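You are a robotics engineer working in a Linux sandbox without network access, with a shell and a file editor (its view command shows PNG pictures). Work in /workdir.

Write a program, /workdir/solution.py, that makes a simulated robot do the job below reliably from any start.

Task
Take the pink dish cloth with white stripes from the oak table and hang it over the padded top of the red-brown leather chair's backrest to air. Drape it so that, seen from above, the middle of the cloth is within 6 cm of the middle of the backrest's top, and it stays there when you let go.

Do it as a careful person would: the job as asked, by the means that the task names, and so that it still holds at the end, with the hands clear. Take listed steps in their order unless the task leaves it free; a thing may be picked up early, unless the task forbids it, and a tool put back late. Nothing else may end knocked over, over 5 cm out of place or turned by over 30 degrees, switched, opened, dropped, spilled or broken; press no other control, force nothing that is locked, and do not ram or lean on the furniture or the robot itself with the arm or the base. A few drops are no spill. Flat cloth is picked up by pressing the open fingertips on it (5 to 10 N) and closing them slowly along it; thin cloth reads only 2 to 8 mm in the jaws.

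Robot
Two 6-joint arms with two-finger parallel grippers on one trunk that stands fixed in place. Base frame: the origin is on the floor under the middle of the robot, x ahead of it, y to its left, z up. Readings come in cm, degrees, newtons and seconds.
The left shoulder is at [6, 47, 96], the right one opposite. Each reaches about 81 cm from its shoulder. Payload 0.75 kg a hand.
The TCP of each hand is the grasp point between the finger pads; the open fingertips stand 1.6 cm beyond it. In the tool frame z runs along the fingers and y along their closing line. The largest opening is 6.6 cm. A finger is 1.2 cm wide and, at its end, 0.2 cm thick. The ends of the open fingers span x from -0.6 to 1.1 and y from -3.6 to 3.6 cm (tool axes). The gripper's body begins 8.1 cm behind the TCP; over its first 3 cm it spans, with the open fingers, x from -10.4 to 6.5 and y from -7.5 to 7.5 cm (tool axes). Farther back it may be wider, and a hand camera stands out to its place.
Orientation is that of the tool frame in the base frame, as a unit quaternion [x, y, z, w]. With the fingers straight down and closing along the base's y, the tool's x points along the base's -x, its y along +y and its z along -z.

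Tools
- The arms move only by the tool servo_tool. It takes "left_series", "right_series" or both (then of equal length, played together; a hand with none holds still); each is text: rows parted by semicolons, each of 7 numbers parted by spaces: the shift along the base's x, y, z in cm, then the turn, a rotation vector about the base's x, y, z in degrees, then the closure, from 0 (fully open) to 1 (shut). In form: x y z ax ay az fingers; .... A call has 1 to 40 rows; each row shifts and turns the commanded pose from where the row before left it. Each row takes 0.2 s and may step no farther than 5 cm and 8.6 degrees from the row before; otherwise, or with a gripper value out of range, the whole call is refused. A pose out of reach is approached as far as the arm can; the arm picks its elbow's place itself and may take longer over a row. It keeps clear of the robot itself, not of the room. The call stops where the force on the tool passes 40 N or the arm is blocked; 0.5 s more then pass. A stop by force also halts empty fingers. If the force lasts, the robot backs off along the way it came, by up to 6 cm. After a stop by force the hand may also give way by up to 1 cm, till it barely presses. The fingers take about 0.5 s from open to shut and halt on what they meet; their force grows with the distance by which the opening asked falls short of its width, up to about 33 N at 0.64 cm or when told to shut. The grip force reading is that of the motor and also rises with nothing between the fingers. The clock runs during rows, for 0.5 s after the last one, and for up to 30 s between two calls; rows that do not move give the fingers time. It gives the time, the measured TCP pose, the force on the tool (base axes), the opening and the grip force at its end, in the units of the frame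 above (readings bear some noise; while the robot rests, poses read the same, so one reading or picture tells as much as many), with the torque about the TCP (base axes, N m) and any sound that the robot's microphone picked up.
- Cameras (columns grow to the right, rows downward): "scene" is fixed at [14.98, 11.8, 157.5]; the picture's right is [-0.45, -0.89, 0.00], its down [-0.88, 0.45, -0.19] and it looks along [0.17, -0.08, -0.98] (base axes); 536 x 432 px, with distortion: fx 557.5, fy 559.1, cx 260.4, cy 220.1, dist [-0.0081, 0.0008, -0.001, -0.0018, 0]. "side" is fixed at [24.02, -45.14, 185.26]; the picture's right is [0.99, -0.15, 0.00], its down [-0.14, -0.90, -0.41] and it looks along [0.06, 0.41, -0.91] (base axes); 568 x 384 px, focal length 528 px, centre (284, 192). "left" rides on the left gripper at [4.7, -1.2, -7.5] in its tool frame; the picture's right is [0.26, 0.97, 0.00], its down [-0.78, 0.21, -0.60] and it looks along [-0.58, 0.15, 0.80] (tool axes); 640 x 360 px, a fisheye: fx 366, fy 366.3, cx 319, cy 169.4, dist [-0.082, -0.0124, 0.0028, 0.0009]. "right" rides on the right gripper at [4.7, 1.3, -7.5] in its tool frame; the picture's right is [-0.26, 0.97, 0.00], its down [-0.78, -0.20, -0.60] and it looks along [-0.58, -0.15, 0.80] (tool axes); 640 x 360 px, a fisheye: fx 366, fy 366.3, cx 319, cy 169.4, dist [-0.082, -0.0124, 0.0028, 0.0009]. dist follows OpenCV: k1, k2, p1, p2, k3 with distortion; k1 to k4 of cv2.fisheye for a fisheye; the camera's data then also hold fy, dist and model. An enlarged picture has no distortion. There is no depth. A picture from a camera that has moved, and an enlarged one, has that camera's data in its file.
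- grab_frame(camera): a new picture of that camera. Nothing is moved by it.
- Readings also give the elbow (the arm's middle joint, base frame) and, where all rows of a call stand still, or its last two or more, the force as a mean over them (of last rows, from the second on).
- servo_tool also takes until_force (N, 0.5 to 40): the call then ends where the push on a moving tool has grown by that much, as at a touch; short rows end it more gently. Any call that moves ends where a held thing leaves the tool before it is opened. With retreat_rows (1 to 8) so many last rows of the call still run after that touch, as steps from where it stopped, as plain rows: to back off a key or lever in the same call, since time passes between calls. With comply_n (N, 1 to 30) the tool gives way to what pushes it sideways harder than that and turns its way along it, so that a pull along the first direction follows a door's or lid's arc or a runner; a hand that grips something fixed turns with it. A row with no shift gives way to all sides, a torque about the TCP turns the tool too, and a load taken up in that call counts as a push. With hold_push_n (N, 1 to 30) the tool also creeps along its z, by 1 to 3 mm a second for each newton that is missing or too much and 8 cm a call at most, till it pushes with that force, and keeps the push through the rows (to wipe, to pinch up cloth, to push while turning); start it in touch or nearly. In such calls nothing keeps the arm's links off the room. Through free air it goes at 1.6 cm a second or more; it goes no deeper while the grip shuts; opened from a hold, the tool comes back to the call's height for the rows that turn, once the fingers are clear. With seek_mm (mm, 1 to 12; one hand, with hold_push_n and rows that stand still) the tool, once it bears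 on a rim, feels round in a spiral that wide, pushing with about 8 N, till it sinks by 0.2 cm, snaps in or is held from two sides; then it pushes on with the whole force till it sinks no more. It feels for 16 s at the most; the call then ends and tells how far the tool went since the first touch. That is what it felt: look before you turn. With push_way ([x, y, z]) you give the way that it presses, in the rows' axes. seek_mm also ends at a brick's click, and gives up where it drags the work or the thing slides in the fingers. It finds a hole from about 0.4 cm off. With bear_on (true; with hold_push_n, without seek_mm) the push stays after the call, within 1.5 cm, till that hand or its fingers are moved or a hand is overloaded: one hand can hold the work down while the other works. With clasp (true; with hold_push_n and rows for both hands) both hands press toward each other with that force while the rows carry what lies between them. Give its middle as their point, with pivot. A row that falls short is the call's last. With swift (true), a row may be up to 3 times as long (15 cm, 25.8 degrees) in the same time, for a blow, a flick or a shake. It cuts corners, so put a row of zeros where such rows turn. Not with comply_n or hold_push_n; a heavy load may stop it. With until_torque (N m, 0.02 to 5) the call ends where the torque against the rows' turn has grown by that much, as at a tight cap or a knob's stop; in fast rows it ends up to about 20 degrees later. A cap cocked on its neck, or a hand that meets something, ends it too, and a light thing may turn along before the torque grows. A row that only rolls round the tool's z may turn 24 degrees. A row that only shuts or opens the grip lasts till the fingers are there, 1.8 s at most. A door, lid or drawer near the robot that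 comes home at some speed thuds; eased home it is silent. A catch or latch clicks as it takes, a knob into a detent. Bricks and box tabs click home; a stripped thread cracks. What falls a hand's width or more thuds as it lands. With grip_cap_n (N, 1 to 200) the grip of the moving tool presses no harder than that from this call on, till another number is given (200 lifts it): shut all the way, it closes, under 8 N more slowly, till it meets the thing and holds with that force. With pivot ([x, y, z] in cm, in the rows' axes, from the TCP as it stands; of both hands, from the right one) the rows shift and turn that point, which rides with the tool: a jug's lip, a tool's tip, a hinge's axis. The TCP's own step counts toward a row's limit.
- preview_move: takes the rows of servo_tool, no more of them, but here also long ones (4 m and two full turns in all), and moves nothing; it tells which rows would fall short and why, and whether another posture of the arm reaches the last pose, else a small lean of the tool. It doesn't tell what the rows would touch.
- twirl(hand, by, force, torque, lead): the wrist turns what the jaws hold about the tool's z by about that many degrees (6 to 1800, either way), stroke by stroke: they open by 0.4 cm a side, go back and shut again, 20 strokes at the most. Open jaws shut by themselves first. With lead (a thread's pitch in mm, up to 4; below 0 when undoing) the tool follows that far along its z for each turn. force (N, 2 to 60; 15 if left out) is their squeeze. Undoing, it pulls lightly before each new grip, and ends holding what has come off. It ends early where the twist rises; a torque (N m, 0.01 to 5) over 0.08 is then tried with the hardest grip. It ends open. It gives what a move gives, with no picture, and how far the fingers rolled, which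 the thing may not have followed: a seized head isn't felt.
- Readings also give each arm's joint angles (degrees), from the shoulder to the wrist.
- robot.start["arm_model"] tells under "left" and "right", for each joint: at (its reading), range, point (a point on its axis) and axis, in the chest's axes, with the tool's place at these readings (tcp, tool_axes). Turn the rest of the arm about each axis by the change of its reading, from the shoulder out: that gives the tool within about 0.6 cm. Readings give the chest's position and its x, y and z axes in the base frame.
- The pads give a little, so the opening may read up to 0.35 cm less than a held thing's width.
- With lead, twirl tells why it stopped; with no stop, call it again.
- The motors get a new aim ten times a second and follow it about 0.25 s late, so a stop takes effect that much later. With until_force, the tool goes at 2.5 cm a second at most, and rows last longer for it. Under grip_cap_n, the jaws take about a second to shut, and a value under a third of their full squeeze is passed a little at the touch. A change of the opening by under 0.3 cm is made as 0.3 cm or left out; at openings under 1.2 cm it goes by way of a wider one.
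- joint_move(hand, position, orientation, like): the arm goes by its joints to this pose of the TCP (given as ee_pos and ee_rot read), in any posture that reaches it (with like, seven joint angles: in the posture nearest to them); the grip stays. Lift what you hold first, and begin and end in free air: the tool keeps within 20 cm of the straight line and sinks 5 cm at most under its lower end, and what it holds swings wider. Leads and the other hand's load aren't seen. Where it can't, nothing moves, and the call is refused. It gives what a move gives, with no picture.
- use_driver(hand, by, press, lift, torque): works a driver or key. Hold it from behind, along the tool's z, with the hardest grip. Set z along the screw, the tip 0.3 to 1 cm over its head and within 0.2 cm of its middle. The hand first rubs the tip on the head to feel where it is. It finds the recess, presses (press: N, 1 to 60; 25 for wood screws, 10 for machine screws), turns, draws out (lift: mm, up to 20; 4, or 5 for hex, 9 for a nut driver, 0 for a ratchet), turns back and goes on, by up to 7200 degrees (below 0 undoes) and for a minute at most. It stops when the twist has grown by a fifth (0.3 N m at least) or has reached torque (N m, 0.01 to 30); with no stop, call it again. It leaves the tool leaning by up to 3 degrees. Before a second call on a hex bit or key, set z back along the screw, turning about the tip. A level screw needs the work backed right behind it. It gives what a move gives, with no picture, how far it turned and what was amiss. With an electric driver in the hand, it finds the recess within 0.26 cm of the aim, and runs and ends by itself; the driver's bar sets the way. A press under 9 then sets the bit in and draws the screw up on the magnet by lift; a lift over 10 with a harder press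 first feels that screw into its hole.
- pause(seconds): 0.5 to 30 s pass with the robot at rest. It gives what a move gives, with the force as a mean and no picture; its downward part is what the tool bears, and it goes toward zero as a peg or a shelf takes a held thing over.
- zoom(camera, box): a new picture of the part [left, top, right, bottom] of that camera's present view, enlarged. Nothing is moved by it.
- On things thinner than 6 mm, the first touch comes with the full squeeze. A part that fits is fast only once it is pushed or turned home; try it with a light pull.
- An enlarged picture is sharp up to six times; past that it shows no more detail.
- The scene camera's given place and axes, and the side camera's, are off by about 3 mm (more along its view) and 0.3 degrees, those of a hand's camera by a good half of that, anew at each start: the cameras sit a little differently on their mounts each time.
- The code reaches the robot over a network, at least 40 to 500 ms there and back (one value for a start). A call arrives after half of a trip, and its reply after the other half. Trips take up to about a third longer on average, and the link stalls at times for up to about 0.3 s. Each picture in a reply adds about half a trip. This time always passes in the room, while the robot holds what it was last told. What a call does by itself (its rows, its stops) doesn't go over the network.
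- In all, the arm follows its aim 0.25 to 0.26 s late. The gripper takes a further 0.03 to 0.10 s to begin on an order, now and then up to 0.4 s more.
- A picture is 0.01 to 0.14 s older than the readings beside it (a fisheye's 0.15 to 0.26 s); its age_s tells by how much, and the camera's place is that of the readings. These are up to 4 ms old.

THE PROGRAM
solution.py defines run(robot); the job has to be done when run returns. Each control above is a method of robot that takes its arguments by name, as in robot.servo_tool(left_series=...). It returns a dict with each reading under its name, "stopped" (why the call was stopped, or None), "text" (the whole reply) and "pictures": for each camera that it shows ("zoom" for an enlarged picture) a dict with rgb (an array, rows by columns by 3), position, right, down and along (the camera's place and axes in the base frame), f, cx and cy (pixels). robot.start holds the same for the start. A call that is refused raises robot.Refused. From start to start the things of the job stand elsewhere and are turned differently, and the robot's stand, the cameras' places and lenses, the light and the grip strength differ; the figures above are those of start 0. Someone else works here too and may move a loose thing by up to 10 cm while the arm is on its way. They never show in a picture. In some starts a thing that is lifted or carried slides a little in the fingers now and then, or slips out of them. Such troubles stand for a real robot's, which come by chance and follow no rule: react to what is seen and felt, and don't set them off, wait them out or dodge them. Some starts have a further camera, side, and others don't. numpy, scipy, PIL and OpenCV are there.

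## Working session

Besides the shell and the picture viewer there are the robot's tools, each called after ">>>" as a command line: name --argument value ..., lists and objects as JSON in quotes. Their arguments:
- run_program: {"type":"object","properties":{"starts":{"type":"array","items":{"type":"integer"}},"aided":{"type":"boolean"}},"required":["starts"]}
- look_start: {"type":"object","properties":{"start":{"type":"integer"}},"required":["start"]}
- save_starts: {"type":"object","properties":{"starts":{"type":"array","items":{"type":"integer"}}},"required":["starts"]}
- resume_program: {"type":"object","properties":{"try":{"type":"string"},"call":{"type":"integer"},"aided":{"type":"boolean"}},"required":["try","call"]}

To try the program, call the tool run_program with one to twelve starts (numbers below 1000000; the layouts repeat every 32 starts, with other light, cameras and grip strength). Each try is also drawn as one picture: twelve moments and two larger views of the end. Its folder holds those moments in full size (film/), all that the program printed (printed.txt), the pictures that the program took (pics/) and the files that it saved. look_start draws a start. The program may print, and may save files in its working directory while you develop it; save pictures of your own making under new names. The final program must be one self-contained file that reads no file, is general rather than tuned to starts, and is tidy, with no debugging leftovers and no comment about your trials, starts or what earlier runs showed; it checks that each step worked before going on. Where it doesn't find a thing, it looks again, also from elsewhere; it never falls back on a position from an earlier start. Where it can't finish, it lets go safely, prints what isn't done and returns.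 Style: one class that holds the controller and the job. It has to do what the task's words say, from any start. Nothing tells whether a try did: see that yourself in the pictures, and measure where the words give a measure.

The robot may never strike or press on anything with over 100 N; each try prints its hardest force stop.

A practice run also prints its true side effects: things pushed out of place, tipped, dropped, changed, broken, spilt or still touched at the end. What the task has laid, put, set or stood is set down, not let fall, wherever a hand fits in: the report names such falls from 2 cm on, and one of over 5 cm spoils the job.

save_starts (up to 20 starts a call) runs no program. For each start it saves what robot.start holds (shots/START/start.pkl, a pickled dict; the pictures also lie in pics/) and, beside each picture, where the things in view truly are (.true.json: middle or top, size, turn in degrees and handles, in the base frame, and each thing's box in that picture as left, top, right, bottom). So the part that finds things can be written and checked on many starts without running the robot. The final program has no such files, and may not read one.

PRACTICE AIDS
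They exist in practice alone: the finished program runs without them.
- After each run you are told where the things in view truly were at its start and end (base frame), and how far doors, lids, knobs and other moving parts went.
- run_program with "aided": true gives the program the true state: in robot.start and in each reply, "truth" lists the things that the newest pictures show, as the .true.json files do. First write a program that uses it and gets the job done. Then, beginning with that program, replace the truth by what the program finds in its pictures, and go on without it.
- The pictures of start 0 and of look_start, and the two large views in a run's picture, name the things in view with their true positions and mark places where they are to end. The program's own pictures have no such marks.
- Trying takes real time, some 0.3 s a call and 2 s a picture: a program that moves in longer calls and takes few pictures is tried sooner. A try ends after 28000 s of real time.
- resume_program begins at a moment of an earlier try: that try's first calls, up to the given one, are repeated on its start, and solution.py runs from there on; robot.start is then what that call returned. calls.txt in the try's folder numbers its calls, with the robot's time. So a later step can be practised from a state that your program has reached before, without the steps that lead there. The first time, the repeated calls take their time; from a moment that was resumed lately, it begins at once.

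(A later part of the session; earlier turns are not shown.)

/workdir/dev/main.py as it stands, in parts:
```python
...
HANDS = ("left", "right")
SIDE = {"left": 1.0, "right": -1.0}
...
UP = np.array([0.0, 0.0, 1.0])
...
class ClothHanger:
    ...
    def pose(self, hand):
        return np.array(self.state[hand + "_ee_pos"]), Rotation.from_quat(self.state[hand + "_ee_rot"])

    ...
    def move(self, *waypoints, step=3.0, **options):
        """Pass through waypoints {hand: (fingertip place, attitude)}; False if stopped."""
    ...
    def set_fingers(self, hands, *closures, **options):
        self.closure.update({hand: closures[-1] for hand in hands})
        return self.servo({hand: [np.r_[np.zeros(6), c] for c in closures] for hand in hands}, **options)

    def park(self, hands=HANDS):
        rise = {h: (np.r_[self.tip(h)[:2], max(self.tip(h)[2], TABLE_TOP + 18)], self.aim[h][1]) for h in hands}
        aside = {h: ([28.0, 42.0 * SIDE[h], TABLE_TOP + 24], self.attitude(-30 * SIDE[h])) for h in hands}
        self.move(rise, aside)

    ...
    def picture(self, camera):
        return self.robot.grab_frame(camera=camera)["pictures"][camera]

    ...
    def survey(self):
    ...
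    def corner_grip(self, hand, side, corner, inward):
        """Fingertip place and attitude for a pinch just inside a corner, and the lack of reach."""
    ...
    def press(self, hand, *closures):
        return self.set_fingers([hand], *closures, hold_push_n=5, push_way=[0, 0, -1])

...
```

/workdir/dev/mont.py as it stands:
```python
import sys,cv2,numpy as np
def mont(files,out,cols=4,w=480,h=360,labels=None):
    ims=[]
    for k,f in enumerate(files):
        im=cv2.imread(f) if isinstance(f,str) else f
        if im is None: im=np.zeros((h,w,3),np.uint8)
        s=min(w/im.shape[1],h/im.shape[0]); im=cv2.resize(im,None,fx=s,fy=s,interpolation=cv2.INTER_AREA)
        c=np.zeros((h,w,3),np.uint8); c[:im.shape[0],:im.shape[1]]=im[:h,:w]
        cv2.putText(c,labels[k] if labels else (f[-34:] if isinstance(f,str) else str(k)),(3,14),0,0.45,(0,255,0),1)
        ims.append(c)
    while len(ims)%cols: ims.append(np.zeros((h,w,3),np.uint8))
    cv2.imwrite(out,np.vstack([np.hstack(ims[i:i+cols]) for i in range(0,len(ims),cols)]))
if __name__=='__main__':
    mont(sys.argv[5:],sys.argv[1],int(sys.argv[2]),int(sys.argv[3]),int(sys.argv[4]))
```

```bash
cd /workdir; ls runs/009_start2; cut -c1-230 runs/009_start2/log.txt; echo; cut -c1-250 runs/009_start0/log.txt | tail -n +10; python3 dev/mont.py dev/m.png 4 450 270 $(ls runs/009_start2/pics/*.png | tail -3) $(ls runs/009_start0/pics/*.png | tail -13)
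```

```text
calls.txt
film
film.png
log.txt
pics
printed.txt
solution.py
>> survey []
     t4 n15 l aim[ 28.  42. 100.] tip[ 28.2  41.9 100. ] [-30.0, 1.0, -1.0] F[11. -5.  5.] g6.60 r aim[ 28. -42. 100.] tip[ 28.6 -41.6 100.5] [30.0, 0.0, 1.0] F[14.  3.  3.] g6.60  
     pic scene [61.9, 31.9, 76.1] [[77.8, 47.4, 76.1], [47.5, 47.7, 76.1], [46.7, 17.3, 76.1], [76.9, 17.0, 76.1]]
   find_backrest = [[31.25, 4.37], [1.0, 0.0]]
   find_cloth = {'middle': [61.29, 31.85], 'area': 840.69, 'flat': True, 'inward': [1.0, -0.03], 'corners': {'left': [47.1, 47.04], 'right': [46.28, 17.25]}, 'room': 5.75}
     t6 n5 l aim[ 37.2  38.4 108. ] tip[ 37.   38.6 108. ] [-29.0, -0.0, -0.0] F[-13.   4. -10.] g6.60  
     pic left [61.9, 31.9, 76.1] [[77.8, 47.4, 76.1], [47.5, 47.7, 76.1], [46.7, 17.3, 76.1], [76.9, 17.0, 76.1]]
   find_cloth = {'middle': [62.25, 32.91], 'area': 855.19, 'flat': True, 'inward': [1.0, -0.03], 'corners': {'left': [47.87, 48.28], 'right': [47.11, 18.34]}, 'room': 5.75}
   survey = {'middle': [62.25, 32.91], 'area': 855.19, 'flat': True, 'inward': [1.0, -0.03], 'corners': {'left': [47.87, 48.28], 'right': [47.11, 18.34]}, 'room': 5.75}
>> draw_closer ['right', {'middle': [62.25, 32.91], 'area': 855.19, 'flat': True, 'inward': [1.0, -0.03], 'corners': {'left': [47.87, 48.28], 'right': [47.11, 18.34]}, 'room': 5.75}]
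>> pinch_corner ['left', 'right', [47.11, 18.34], [1.0, -0.03]]
     t9 n13 l aim[51.6 27.5 82. ] tip[51.8 27.8 82.3] [-91.0, -0.0, -1.0] F[ 4. -1.  6.] g6.60  
     pic left [61.9, 31.9, 76.1] [[77.8, 47.4, 76.1], [47.5, 47.7, 76.1], [46.7, 17.3, 76.1], [76.9, 17.0, 76.1]]
   find_corner = [46.71, 17.69]
     t12 n10 l aim[51.1 19.9 77. ] tip[51.2 20.3 77.2] [-92.0, -1.0, -1.0] F[-0.  1.  5.] g6.60  
     t14 n5 l aim[51.3 20.1 76.1] tip[51.3 20.1 76.1] [-92.0, -1.0, -1.0] F[-3.  2. 10.] g6.58 PUSH 
     pic left [61.9, 31.9, 76.1] [[77.7, 47.4, 76.1], [47.5, 47.6, 76.1], [46.8, 17.2, 76.1], [77.0, 17.1, 76.1]]
   find_corner = [46.91, 17.33]
     t18 n13 l aim[51.4 20.2 76.1] tip[51.4 20.2 76.1] [-91.0, -1.0, -0.0] F[-4.  4. 11.] g0.00 PUSH 
Not done: the pinch caught no cloth

>> pinch_corner ['right', 'right', [38.52, 11.62], [0.99, -0.16]]
     t12 n21 r aim[41.   6.5 82. ] tip[41.2  6.4 82.3] [72.0, -38.0, 1.0] F[3. 2. 6.] g6.60  
     pic right [56.9, 26.9, 76.1] [[72.8, 42.4, 76.1], [42.5, 42.7, 76.1], [41.7, 12.3, 76.1], [71.9, 12.1, 76.1]]
   find_corner = [38.84, 11.62]
     t15 n10 r aim[43.4 13.2 77. ] tip[43.4 12.7 76.6] [69.0, -37.0, 1.0] F[-11. -16.   6.] g6.60  
     t17 n5 r aim[43.5 12.9 75.8] tip[43.5 12.9 75.8] [69.0, -38.0, 1.0] F[-3. -4.  6.] g6.60 PUSH 
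     pic right [56.9, 26.9, 76.1] [[72.8, 42.4, 76.1], [42.5, 42.7, 76.1], [41.7, 12.3, 76.1], [71.9, 12.1, 76.1]]
   find_corner = [39.52, 12.15]
     t19 n3 r aim[43.5 12.9 79.8] tip[43.1 12.4 76.4] [69.0, -36.0, 2.0] F[19. 24. -9.] g6.60  
     t21 n4 r aim[44.1 13.7 77. ] tip[43.9 13.6 76.4] [70.0, -40.0, 0.0] F[ -8. -13.   6.] g6.60  
     t23 n5 r aim[44.  13.8 75.8] tip[44.  13.8 75.8] [70.0, -41.0, -0.0] F[-15. -22.  12.] g6.57 PUSH 
     pic right [56.9, 26.9, 76.1] [[72.8, 42.4, 76.1], [42.5, 42.7, 76.1], [41.7, 12.3, 76.1], [71.9, 12.1, 76.1]]
   find_corner = [40.09, 12.13]
     t28 n13 r aim[44.2 14.1 75.6] tip[44.2 14.1 75.6] [70.0, -42.0, -0.0] F[2. 1. 9.] g0.15 PUSH 
   pinch_corner = [40.09, 12.13]
>> pinch_corner ['left', 'left', [43.43, 41.08], [0.99, -0.16]]
     t31 n13 l aim[48.4 45.  82. ] tip[48.4 44.8 82.9] [-99.0, -1.0, -1.0] F[ 5. -1.  5.] g6.60  
     pic left [56.7, 26.9, 76.1] [[72.7, 42.1, 76.1], [42.4, 42.6, 76.1], [42.8, 12.4, 76.1], [71.2, 11.8, 76.1]]
   find_corner = [42.55, 43.19]
     t35 n8 l aim[46.4 40.2 77. ] tip[46.4 40.3 77.7] [-99.0, -0.0, -1.0] F[ 6. -0.  5.] g6.60  
     t37 n5 l aim[46.4 40.3 76.4] tip[46.4 40.3 76.4] [-99.0, -0.0, -1.0] F[4. 1. 5.] g6.60 PUSH 
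     pic left [56.7, 26.9, 76.1] [[72.7, 42.1, 76.1], [42.4, 42.6, 76.1], [42.8, 12.4, 76.1], [71.2, 11.8, 76.1]]
   find_corner = [42.99, 42.95]
     t48 n13 l aim[46.6 40.2 76.1] tip[46.6 40.2 76.1] [-99.0, -1.0, -1.0] F[ 2. -0. 10.] g0.71 PUSH 
   pinch_corner = [42.99, 42.95]
>> drape []
     t53 n20 l aim[ 46.5  39.6 104.4] tip[ 46.4  39.5 102.3] [-95.0, -5.0, -3.0] F[ -2.   1. -10.] g0.71 r aim[ 44.3  14.7 104.4] tip[44.  15.  99.6] [71.0, -56.0, 2.0] F[ 3.  6. -4.] g0.15  
     pic scene [46.0, 28.7, 91.1] [[46.4, 46.0, 79.2], [46.2, 41.1, 98.2], [43.3, 12.6, 99.0], [49.7, 16.4, 76.1]]
   find_backrest = [[26.25, -0.38], [1.0, 0.0]]
     t58 n15 l aim[ 40.2  12.1 104.4] tip[ 39.9  12.3 103.5] [-90.0, -4.0, -1.0] F[-17.  18. -12.] g0.71 r aim[ 40.3 -12.9 104.4] tip[ 40.3 -12.6 102. ] [90.0, -3.0, 2.0] F[16. 17.  5.] g0.15  
     t59 n2 l aim[ 40.2  12.1 103.4] tip[ 40.2  12.  103.3] [-90.0, -4.0, -1.0] F[-19.  18. -12.] g0.71 r aim[ 40.3 -12.9 103.4] tip[ 40.1 -13.1 103. ] [90.0, -3.0, 2.0] F[-0.  0. -8.] g0.15  
     t68 n39 l aim[19.6 12.1 87.5] tip[19.9 11.9 88.2] [-90.0, -5.0, -0.0] F[ 0. -3.  6.] g0.71 r aim[ 19.6 -12.9  87.5] tip[ 19.4 -13.4  89.4] [90.0, -4.0, 0.0] F[-0.  1.  6.] g0.15  
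     t74 n25 l aim[33.1 12.1 78. ] tip[33.6 12.  78.5] [-90.0, -5.0, -1.0] F[ 4. -4.  6.] g0.71 r aim[ 33.2 -12.9  78. ] tip[ 33.  -13.4  79.8] [90.0, -4.0, 0.0] F[3. 2. 6.] g0.15  
     pic left [26.0, 0.2, 74.5] [[21.5, 17.2, 65.5], [29.6, 13.8, 77.3], [31.2, -15.0, 80.8], [21.6, -13.2, 63.5]]
     pic right [26.0, 0.2, 74.5] [[21.5, 17.2, 65.5], [29.6, 13.8, 77.2], [31.2, -15.0, 80.8], [21.6, -13.2, 63.5]]
     t77 n3 l aim[33.1 12.1 77.5] tip[33.3 12.2 77.5] [-90.0, -5.0, -1.0] F[ 4. -3.  5.] g0.71 r aim[ 33.2 -12.9  77.5] tip[ 32.9 -13.3  77.2] [90.0, -4.0, 1.0] F[-5. -6.  5.] g0.15  
     pic left [25.9, 0.2, 74.1] [[21.5, 17.0, 65.2], [29.2, 13.9, 76.8], [31.2, -15.0, 78.2], [21.6, -13.4, 63.5]]
     pic right [25.9, 0.2, 74.1] [[21.5, 17.0, 65.1], [29.1, 13.9, 76.8], [31.2, -15.0, 78.2], [21.6, -13.4, 63.5]]
     t80 n1 l aim[33.1 12.1 77.5] tip[33.1 12.2 77.4] [-90.0, -5.0, -1.0] F[ 4. -4.  5.] g0.71 r aim[ 33.2 -12.9  77.5] tip[ 33.1 -12.8  77.4] [90.0, -4.0, 0.0] F[ -8. -11.   3.] g0.15  
     pic left [25.8, 0.2, 74.1] [[21.5, 16.9, 65.0], [29.0, 13.9, 76.8], [31.5, -14.6, 78.4], [21.6, -13.5, 63.5]]
     pic right [25.8, 0.2, 74.1] [[21.5, 16.9, 65.0], [28.9, 13.9, 76.8], [31.5, -14.6, 78.4], [21.6, -13.5, 63.5]]
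     t84 n8 l aim[33.1 12.1 73.3] tip[33.7 12.1 73.9] [-90.0, -6.0, 0.0] F[6. 1. 9.] g0.68 r aim[ 33.2 -12.9  73.3] tip[ 33.3 -12.6  73.6] [90.0, -4.0, 0.0] F[-2. -4.  7.] g0.15  
     pic left [27.0, 0.6, 74.2] [[21.5, 17.4, 68.0], [31.8, 13.5, 76.7], [32.3, -14.4, 75.1], [21.5, -12.9, 66.2]]
     pic right [27.0, 0.6, 74.2] [[21.5, 17.4, 68.0], [31.8, 13.5, 76.7], [32.3, -14.4, 75.1], [21.5, -12.9, 66.2]]
     t87 n3 l aim[33.1 12.1 73.3] tip[33.7 12.2 73.6] [-90.0, -5.0, 0.0] F[3. 5. 7.] g0.84 r aim[ 33.2 -12.9  73.3] tip[ 33.4 -12.7  73.5] [90.0, -4.0, 0.0] F[-1. -5.  6.] g0.90  
     t90 n13 l aim[33.1 12.1 85.3] tip[32.4 12.7 83.3] [-90.0, -3.0, -2.0] F[ -2.   2. -10.] g0.96 r aim[ 33.2 -12.9  85.3] tip[ 32.9 -13.   83.6] [90.0, -3.0, 2.0] F[ 0. -2. -9.] g0.93  
     t94 n14 l aim[ 28.  42. 100.] tip[27.9 41.4 99.6] [-31.0, 1.0, -1.0] F[11. -4.  3.] g0.96 r aim[ 28. -42. 100.] tip[ 28.5 -41.2  99.8] [30.0, 1.0, 0.0] F[11.  4.  2.] g0.93  
     pic scene [25.9, 0.8, 73.1] [[21.6, 17.2, 64.7], [33.5, 15.5, 69.3], [34.2, -14.5, 71.1], [21.4, -13.1, 63.5]]
```

View /workdir/dev/m.png

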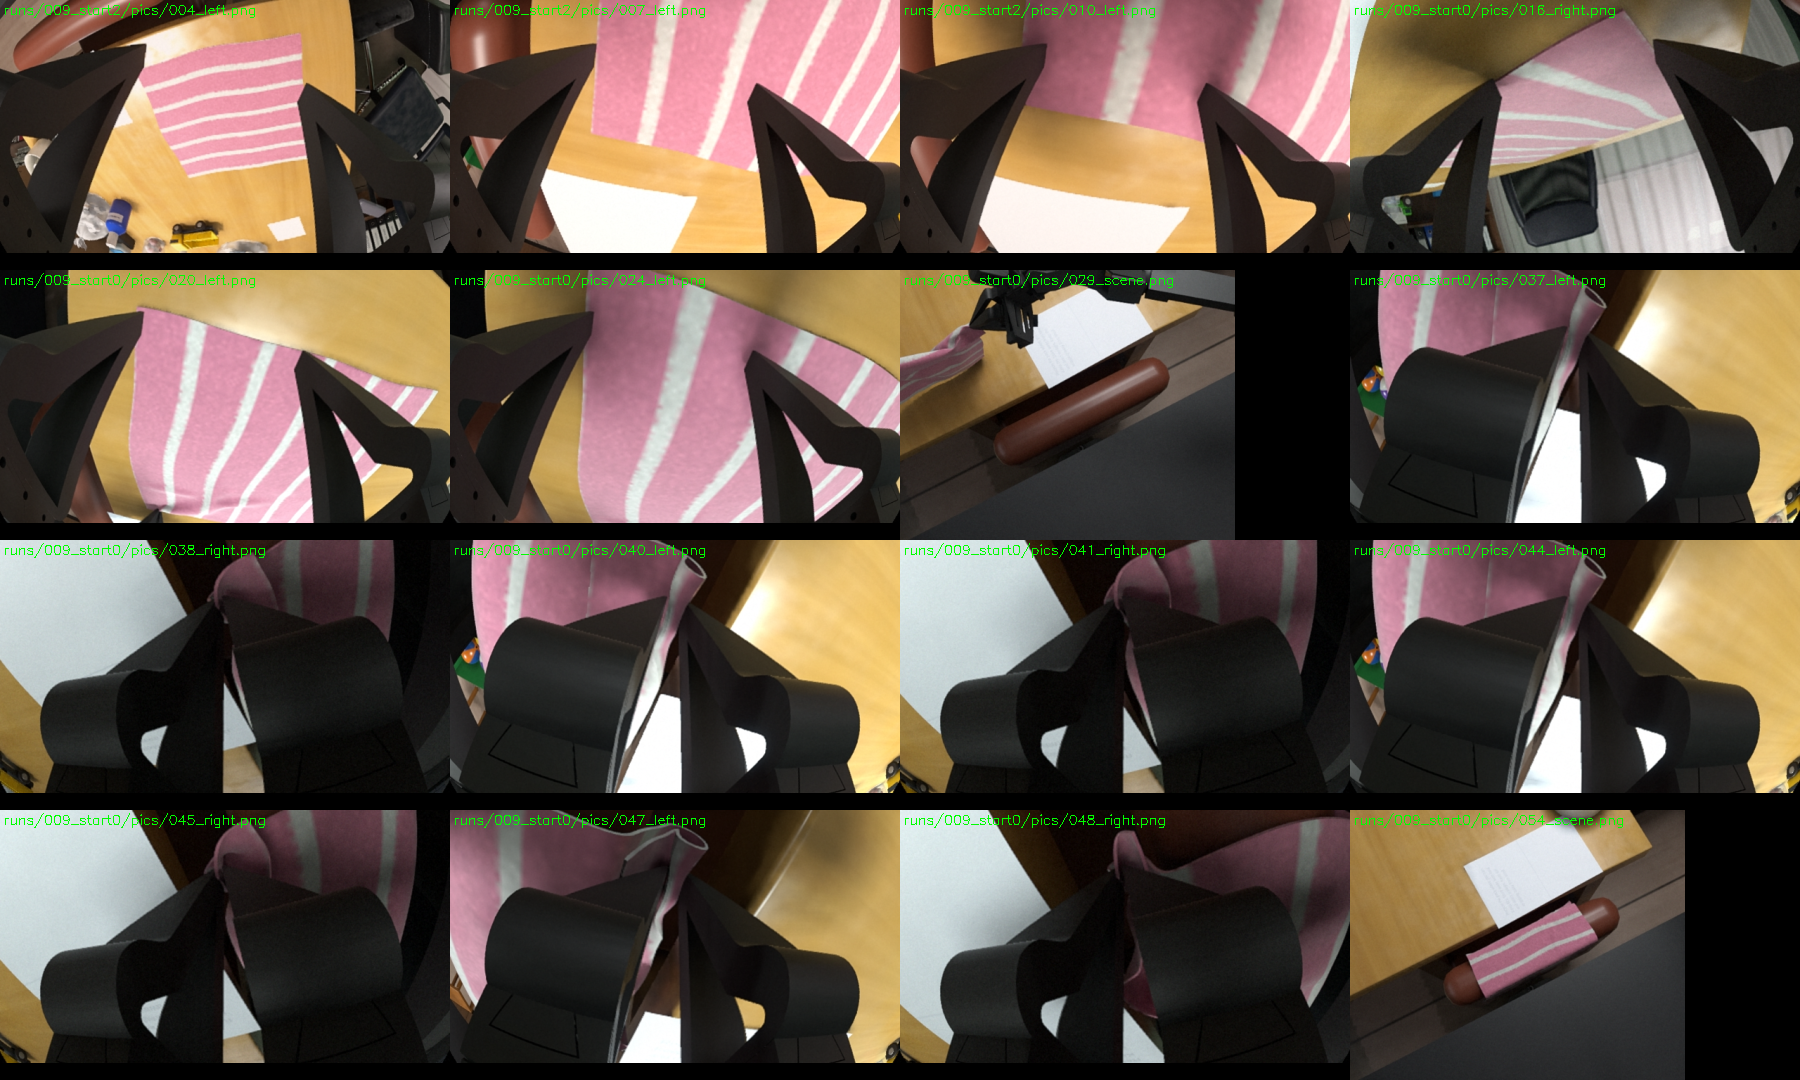

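```bash
cd /workdir; cat > dev/e7.py <<'E'

def exp(self):
    cloth=self.survey()
    for hand in HANDS:
        tip,att,_=self.corner_grip(hand,hand,cloth['corners'][hand]+[1,-SIDE[hand]],cloth['inward'])
        y=att.apply([0,1,0]); ax=np.cross(y,UP)
        self.move({hand:(tip+15*UP,att)},{hand:(tip+5*UP,att)}); self.picture(hand)
        for r in (0,-8,8,-5,5,-2.5,2.5,0):
            A=Rotation.from_rotvec(ax*r,degrees=True)*att
            self.move({hand:(tip+4*UP,A)},{hand:(tip+1.2*UP,A)},step=1.5); z0=self.tip(hand)[2]
            self.press(hand,*[0.]*6)
            print('X',hand[0],r,'roll %.2f z %.2f from %.1f Fz %.0f T %.2f'%(np.degrees(np.arcsin(self.pose(hand)[1].apply([0,1,0])[2])),self.tip(hand)[2],z0,self.state[hand+'_mean force'][2],np.dot(self.state[hand+'_torque'],ax)))
        self.picture(hand)
        for n in (10,14):
            self.set_fingers([hand],*[0.]*6,hold_push_n=n,push_way=[0,0,-1])
            print('X',hand[0],'N',n,'roll %.2f z %.2f Fz %.0f T %.2f'%(np.degrees(np.arcsin(self.pose(hand)[1].apply([0,1,0])[2])),self.tip(hand)[2],self.state[hand+'_mean force'][2],np.dot(self.state[hand+'_torque'],ax)))
        self.picture(hand)
        self.park()
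ClothHanger.run=exp
E
cat dev/main.py dev/dbg.py dev/e7.py > solution.py
```

```text
(no output)
```

>>> run_program --starts '[8,19]' --aided true

```text
start 8: the program ran to its end; ended at 82 s after 50 calls; force stops 0; side effects: none; picture: runs/010_start8/film.png
truly, at the start (base frame, cm): dish cloth middle [56.9, 21.9, 76.1], its own corners [[72.8, 37.4, 76.1], [42.5, 37.7, 76.1], [41.7, 7.3, 76.1], [71.9, 7.1, 76.1]], 100% lying open; leather chair middle [41.7, -5.0, 38.2], turned 90.0 degrees; glue pack middle [56.4, -29.0, 81.7], turned -65.0 degrees; paper sheet middle [44.3, -14.1, 76.0], its own corners [[36.0, -29.3, 76.0], [54.0, -28.5, 76.0], [52.7, 1.1, 76.0], [34.7, 0.4, 76.0]], 100% lying open; plastic tub middle [57.9, -34.0, 79.8], turned -90.0 degrees; masking tape roll middle [58.7, -35.8, 79.4], turned -90.0 degrees; small speaker middle [72.0, -40.8, 81.5], turned -90.0 degrees; silver tinsel bag middle [79.4, -31.4, 81.7]; cleaner bottle middle [81.1, -20.1, 84.0], turned -80.0 degrees
truly, at the end (base frame, cm): dish cloth middle [56.2, 22.3, 76.1], its own corners [[71.6, 38.2, 76.1], [41.4, 37.6, 76.1], [41.4, 7.3, 76.1], [71.6, 7.8, 76.1]], 100% lying open; leather chair middle [41.7, -5.0, 38.2], turned 90.0 degrees; glue pack middle [56.4, -29.0, 81.7], turned -65.0 degrees; masking tape roll middle [58.7, -35.8, 79.4], turned -90.0 degrees; plastic tub middle [57.9, -34.0, 79.8], turned -90.0 degrees; paper sheet middle [44.3, -14.1, 76.0], its own corners [[36.0, -29.3, 76.0], [54.0, -28.5, 76.0], [52.7, 1.1, 76.0], [34.7, 0.4, 76.0]], 100% lying open
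truly, parts that move: rear wheels turns from 0 (shut) to 360 (open) degrees: -0 at the start, -0 to -0 on the way, -0 at the end; yellow toy truck tipper bed turns from 0 (shut) to 55 (open) degrees: -0 at the start, -0 to -0 on the way, -0 at the end; front wheels turns from 0 (shut) to 360 (open) degrees: -0 at the start, -0 to -0 on the way, -0 at the end
X l 0 roll -1.54 z 76.49 from 78.3 Fz 6 T -0.41
X l -8 roll -7.79 z 76.58 from 77.1 Fz 9 T 0.01
X l 8 roll 8.19 z 76.60 from 77.0 Fz 11 T -0.46
X l -5 roll -5.43 z 76.44 from 76.6 Fz 10 T 0.03
X l 5 roll 5.60 z 76.41 from 77.0 Fz 11 T -0.63
X l -2.5 roll -3.00 z 76.29 from 76.6 Fz 9 T 0.08
X l 2.5 roll 2.68 z 76.26 from 77.1 Fz 10 T -0.89
X l 0 roll 0.00 z 76.10 from 76.6 Fz 9 T 0.10
X l N 10 roll 0.00 z 76.09 Fz 14 T -0.01
X l N 14 roll 0.16 z 76.08 Fz 18 T -0.23
X r 0 roll 0.95 z 76.81 from 77.2 Fz 9 T 0.28
X r -8 roll -8.04 z 77.21 from 77.2 Fz 11 T 0.32
X r 8 roll 6.83 z 77.15 from 77.2 Fz 6 T -0.27
X r -5 roll -3.65 z 77.00 from 77.0 Fz 11 T 0.26
X r 5 roll 4.35 z 76.94 from 77.0 Fz 11 T -0.10
X r -2.5 roll -1.91 z 76.92 from 77.0 Fz 11 T 0.32
X r 2.5 roll 2.01 z 76.78 from 76.8 Fz 11 T 0.01
X r 0 roll 0.65 z 76.82 from 76.8 Fz 11 T 0.27
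X r N 10 roll 0.71 z 76.80 Fz 13 T 0.38
X r N 14 roll 0.75 z 76.80 Fz 12 T 0.49

start 19: the program ran to its end; ended at 67 s after 48 calls; force stops 1, the hardest at 40 N; side effects: dish cloth is still touched; picture: runs/010_start19/film.png
truly, at the start (base frame, cm): dish cloth middle [56.9, 26.9, 76.1], its own corners [[72.8, 42.4, 76.1], [42.5, 42.7, 76.1], [41.7, 12.3, 76.1], [71.9, 12.0, 76.1]], 100% lying open; leather chair middle [41.7, 0.0, 38.2], turned 90.0 degrees; paper sheet middle [44.3, -9.1, 76.0], its own corners [[36.0, -24.3, 76.0], [54.0, -23.5, 76.0], [52.7, 6.1, 76.0], [34.7, 5.3, 76.0]], 100% lying open; glue pack middle [56.4, -24.0, 81.7], turned -65.0 degrees; plastic tub middle [57.9, -29.0, 79.8], turned -90.0 degrees; masking tape roll middle [58.7, -30.8, 79.4], turned -90.0 degrees; small speaker middle [72.0, -35.8, 81.5], turned -90.0 degrees
truly, at the end (base frame, cm): dish cloth middle [56.5, 27.4, 76.1], its own corners [[72.0, 43.2, 76.1], [41.8, 42.8, 76.1], [41.6, 12.6, 76.1], [71.8, 12.9, 76.1]], 100% lying open; leather chair middle [41.7, 0.0, 38.2], turned 90.0 degrees; paper sheet middle [44.3, -9.1, 76.0], its own corners [[36.0, -24.3, 76.0], [54.0, -23.5, 76.0], [52.7, 6.1, 76.0], [34.7, 5.3, 76.0]], 100% lying open; rear wheels middle [83.7, 7.9, 77.7], turned to -0.0 degrees (shut 0.0, open 360.0); yellow toy truck tipper bed middle [84.0, 5.9, 80.6], turned to -0.0 degrees (shut 0.0, open 55.0); glue pack middle [56.4, -24.0, 81.7], turned -65.0 degrees; toy truck middle [84.3, 4.0, 80.4], turned -82.0 degrees; front wheels middle [84.9, -0.5, 77.7], turned to -0.0 degrees (shut 0.0, open 360.0)
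truly, parts that move: yellow toy truck tipper bed turns from 0 (shut) to 55 (open) degrees: -0 at the start, -0 to -0 on the way, -0 at the end; rear wheels turns from 0 (shut) to 360 (open) degrees: -0 at the start, -0 to -0 on the way, -0 at the end; front wheels turns from 0 (shut) to 360 (open) degrees: -0 at the start, -0 to -0 on the way, -0 at the end
X l 0 roll -1.51 z 76.56 from 78.3 Fz 6 T -0.48
X l -8 roll -7.69 z 76.55 from 76.9 Fz 10 T -0.18
X l 8 roll 7.95 z 76.59 from 76.9 Fz 12 T -0.53
X l -5 roll -4.95 z 76.41 from 76.7 Fz 10 T -0.11
X l 5 roll 5.28 z 76.42 from 77.0 Fz 10 T -0.26
X l -2.5 roll -2.68 z 76.29 from 76.5 Fz 10 T -0.12
X l 2.5 roll 2.68 z 76.26 from 77.1 Fz 10 T -1.01
X l 0 roll -0.16 z 76.14 from 76.5 Fz 10 T -0.20
X l N 10 roll 0.00 z 76.13 Fz 14 T -0.08
X l N 14 roll 0.32 z 76.12 Fz 18 T -0.31
X r 0 roll 1.36 z 83.71 from 84.3 Fz 3 T 0.07
X r -8 roll -2.07 z 80.66 from 82.3 Fz 4 T 0.09
X r 8 roll -2.09 z 78.94 from 80.6 Fz 3 T 0.05
X r -5 roll -2.09 z 78.50 from 78.9 Fz 2 T 0.10
X r 5 roll -2.09 z 77.60 from 78.5 Fz 2 T 0.07
X r -2.5 roll -2.04 z 76.94 from 77.6 Fz 2 T 0.09
X r 2.5 roll -2.06 z 76.44 from 76.9 Fz 2 T 0.06
X r 0 roll -1.53 z 76.20 from 76.4 Fz 2 T 0.30
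X r N 10 roll -1.47 z 76.21 Fz 3 T 0.30
Traceback (most recent call last):
KeyError: 'right_mean force'
```

```bash
cd /workdir; grep -A9 'X l N 14' runs/010_start19/log.txt | cut -c1-240; grep 'STOP\|survey =' runs/010_start19/log.txt | cut -c1-260 | head -4;  grep -B3 'X l 0 roll -1\|X l -8\|X r -8' runs/010_start8/log.txt | cut -c1-140; python3 dev/mont.py dev/m.png 4 450 255 $(ls runs/010_start8/pics/*.png | tail -7) $(ls runs/010_start19/pics/*.png | tail -6 | head -5)
```

```text
X l N 14 roll 0.32 z 76.12 Fz 18 T -0.31
     pic left [56.6, 27.4, 76.1] [[72.2, 43.1, 76.1], [42.4, 42.9, 76.1], [41.5, 12.7, 76.1], [71.8, 12.7, 76.1]]
     t42 n16 l aim[ 28.  42. 100.] tip[28.4 42.2 98.7] [-30.0, 1.0, -0.0] F[13. -1.  3.] g6.59 r aim[ 28. -42. 100.] tip[ 28.  -42.  100.3] [30.0, 0.0, 1.0] F[ 4.  1. -3.] g6.59  
     t47 n25 r aim[46.5 18.4 81. ] tip[45.8 16.1 91.2] [57.0, -46.0, 1.0] F[-1. -3.  3.] g6.59  
     pic right [56.5, 27.4, 76.1] [[72.0, 43.2, 76.1], [41.8, 42.9, 76.1], [41.6, 12.5, 76.1], [71.8, 12.9, 76.1]]
     t48 n3 r aim[45.5 15.7 84.3] tip[45.5 15.7 84.3] [56.0, -44.0, 2.0] F[-10. -15.  -1.] g6.59  STOP stopped in row 3 (right hand): the force on the tool passed its limit at 40 N (the readings are from after the
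     t50 n6 r aim[45.6 15.8 83.7] tip[45.6 15.8 83.7] [56.0, -45.0, 2.0] F[6. 8. 5.] g6.59 PUSH 
X r 0 roll 1.36 z 83.71 from 84.3 Fz 3 T 0.07
     t51 n6 r aim[46.5 18.4 77.2] tip[46.  16.4 82.3] [60.0, -45.0, -3.0] F[-17. -30.   3.] g6.59  
     t53 n6 r aim[46.  16.4 80.7] tip[46.  16.4 80.7] [60.0, -46.0, -3.0] F[ 6. 10.  3.] g6.59 PUSH 
   survey = {'middle': [57.26, 28.4], 'area': 816.56, 'flat': True, 'inward': [0.99, -0.11], 'corners': {'left': [44.35, 44.36], 'right': [41.25, 15.06]}, 'room': 5.75}
     t48 n3 r aim[45.5 15.7 84.3] tip[45.5 15.7 84.3] [56.0, -44.0, 2.0] F[-10. -15.  -1.] g6.59  STOP stopped in row 3 (right hand): the force on the tool passed its limit at 40 N (the readings are from after the
     pic left [56.9, 21.9, 76.1] [[72.8, 37.4, 76.1], [42.5, 37.7, 76.1], [41.7, 7.3, 76.1], [71.9, 7.1, 76.1]]
     t9 n3 l aim[47.7 36.  77.2] tip[47.7 35.9 78.3] [-90.0, -0.0, -2.0] F[ 5. -1.  6.] g6.60  
     t11 n6 l aim[47.6 36.  76.5] tip[47.6 36.  76.5] [-90.0, -0.0, -2.0] F[ 4. -2.  6.] g6.60 PUSH 
X l 0 roll -1.54 z 76.49 from 78.3 Fz 6 T -0.41
     t13 n5 l aim[47.7 36.  77.2] tip[47.4 36.1 77.1] [-91.0, 0.0, -8.0] F[-6. -0.  4.] g6.60  
     t14 n6 l aim[47.7 36.  76.6] tip[47.7 36.  76.6] [-91.0, -0.0, -8.0] F[-9.  2. 11.] g6.55 PUSH 
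X l -8 roll -7.79 z 76.58 from 77.1 Fz 9 T 0.01
--
X r 0 roll 0.95 z 76.81 from 77.2 Fz 9 T 0.28
     t52 n5 r aim[47.2 13.4 77.2] tip[47.3 13.4 77.2] [80.0, -48.0, -12.0] F[-2. -4.  8.] g6.60  
     t54 n6 r aim[47.4 13.4 77.2] tip[47.4 13.4 77.2] [80.0, -48.0, -12.0] F[-11. -16.  11.] g6.60 PUSH 
X r -8 roll -8.04 z 77.21 from 77.2 Fz 11 T 0.32
```

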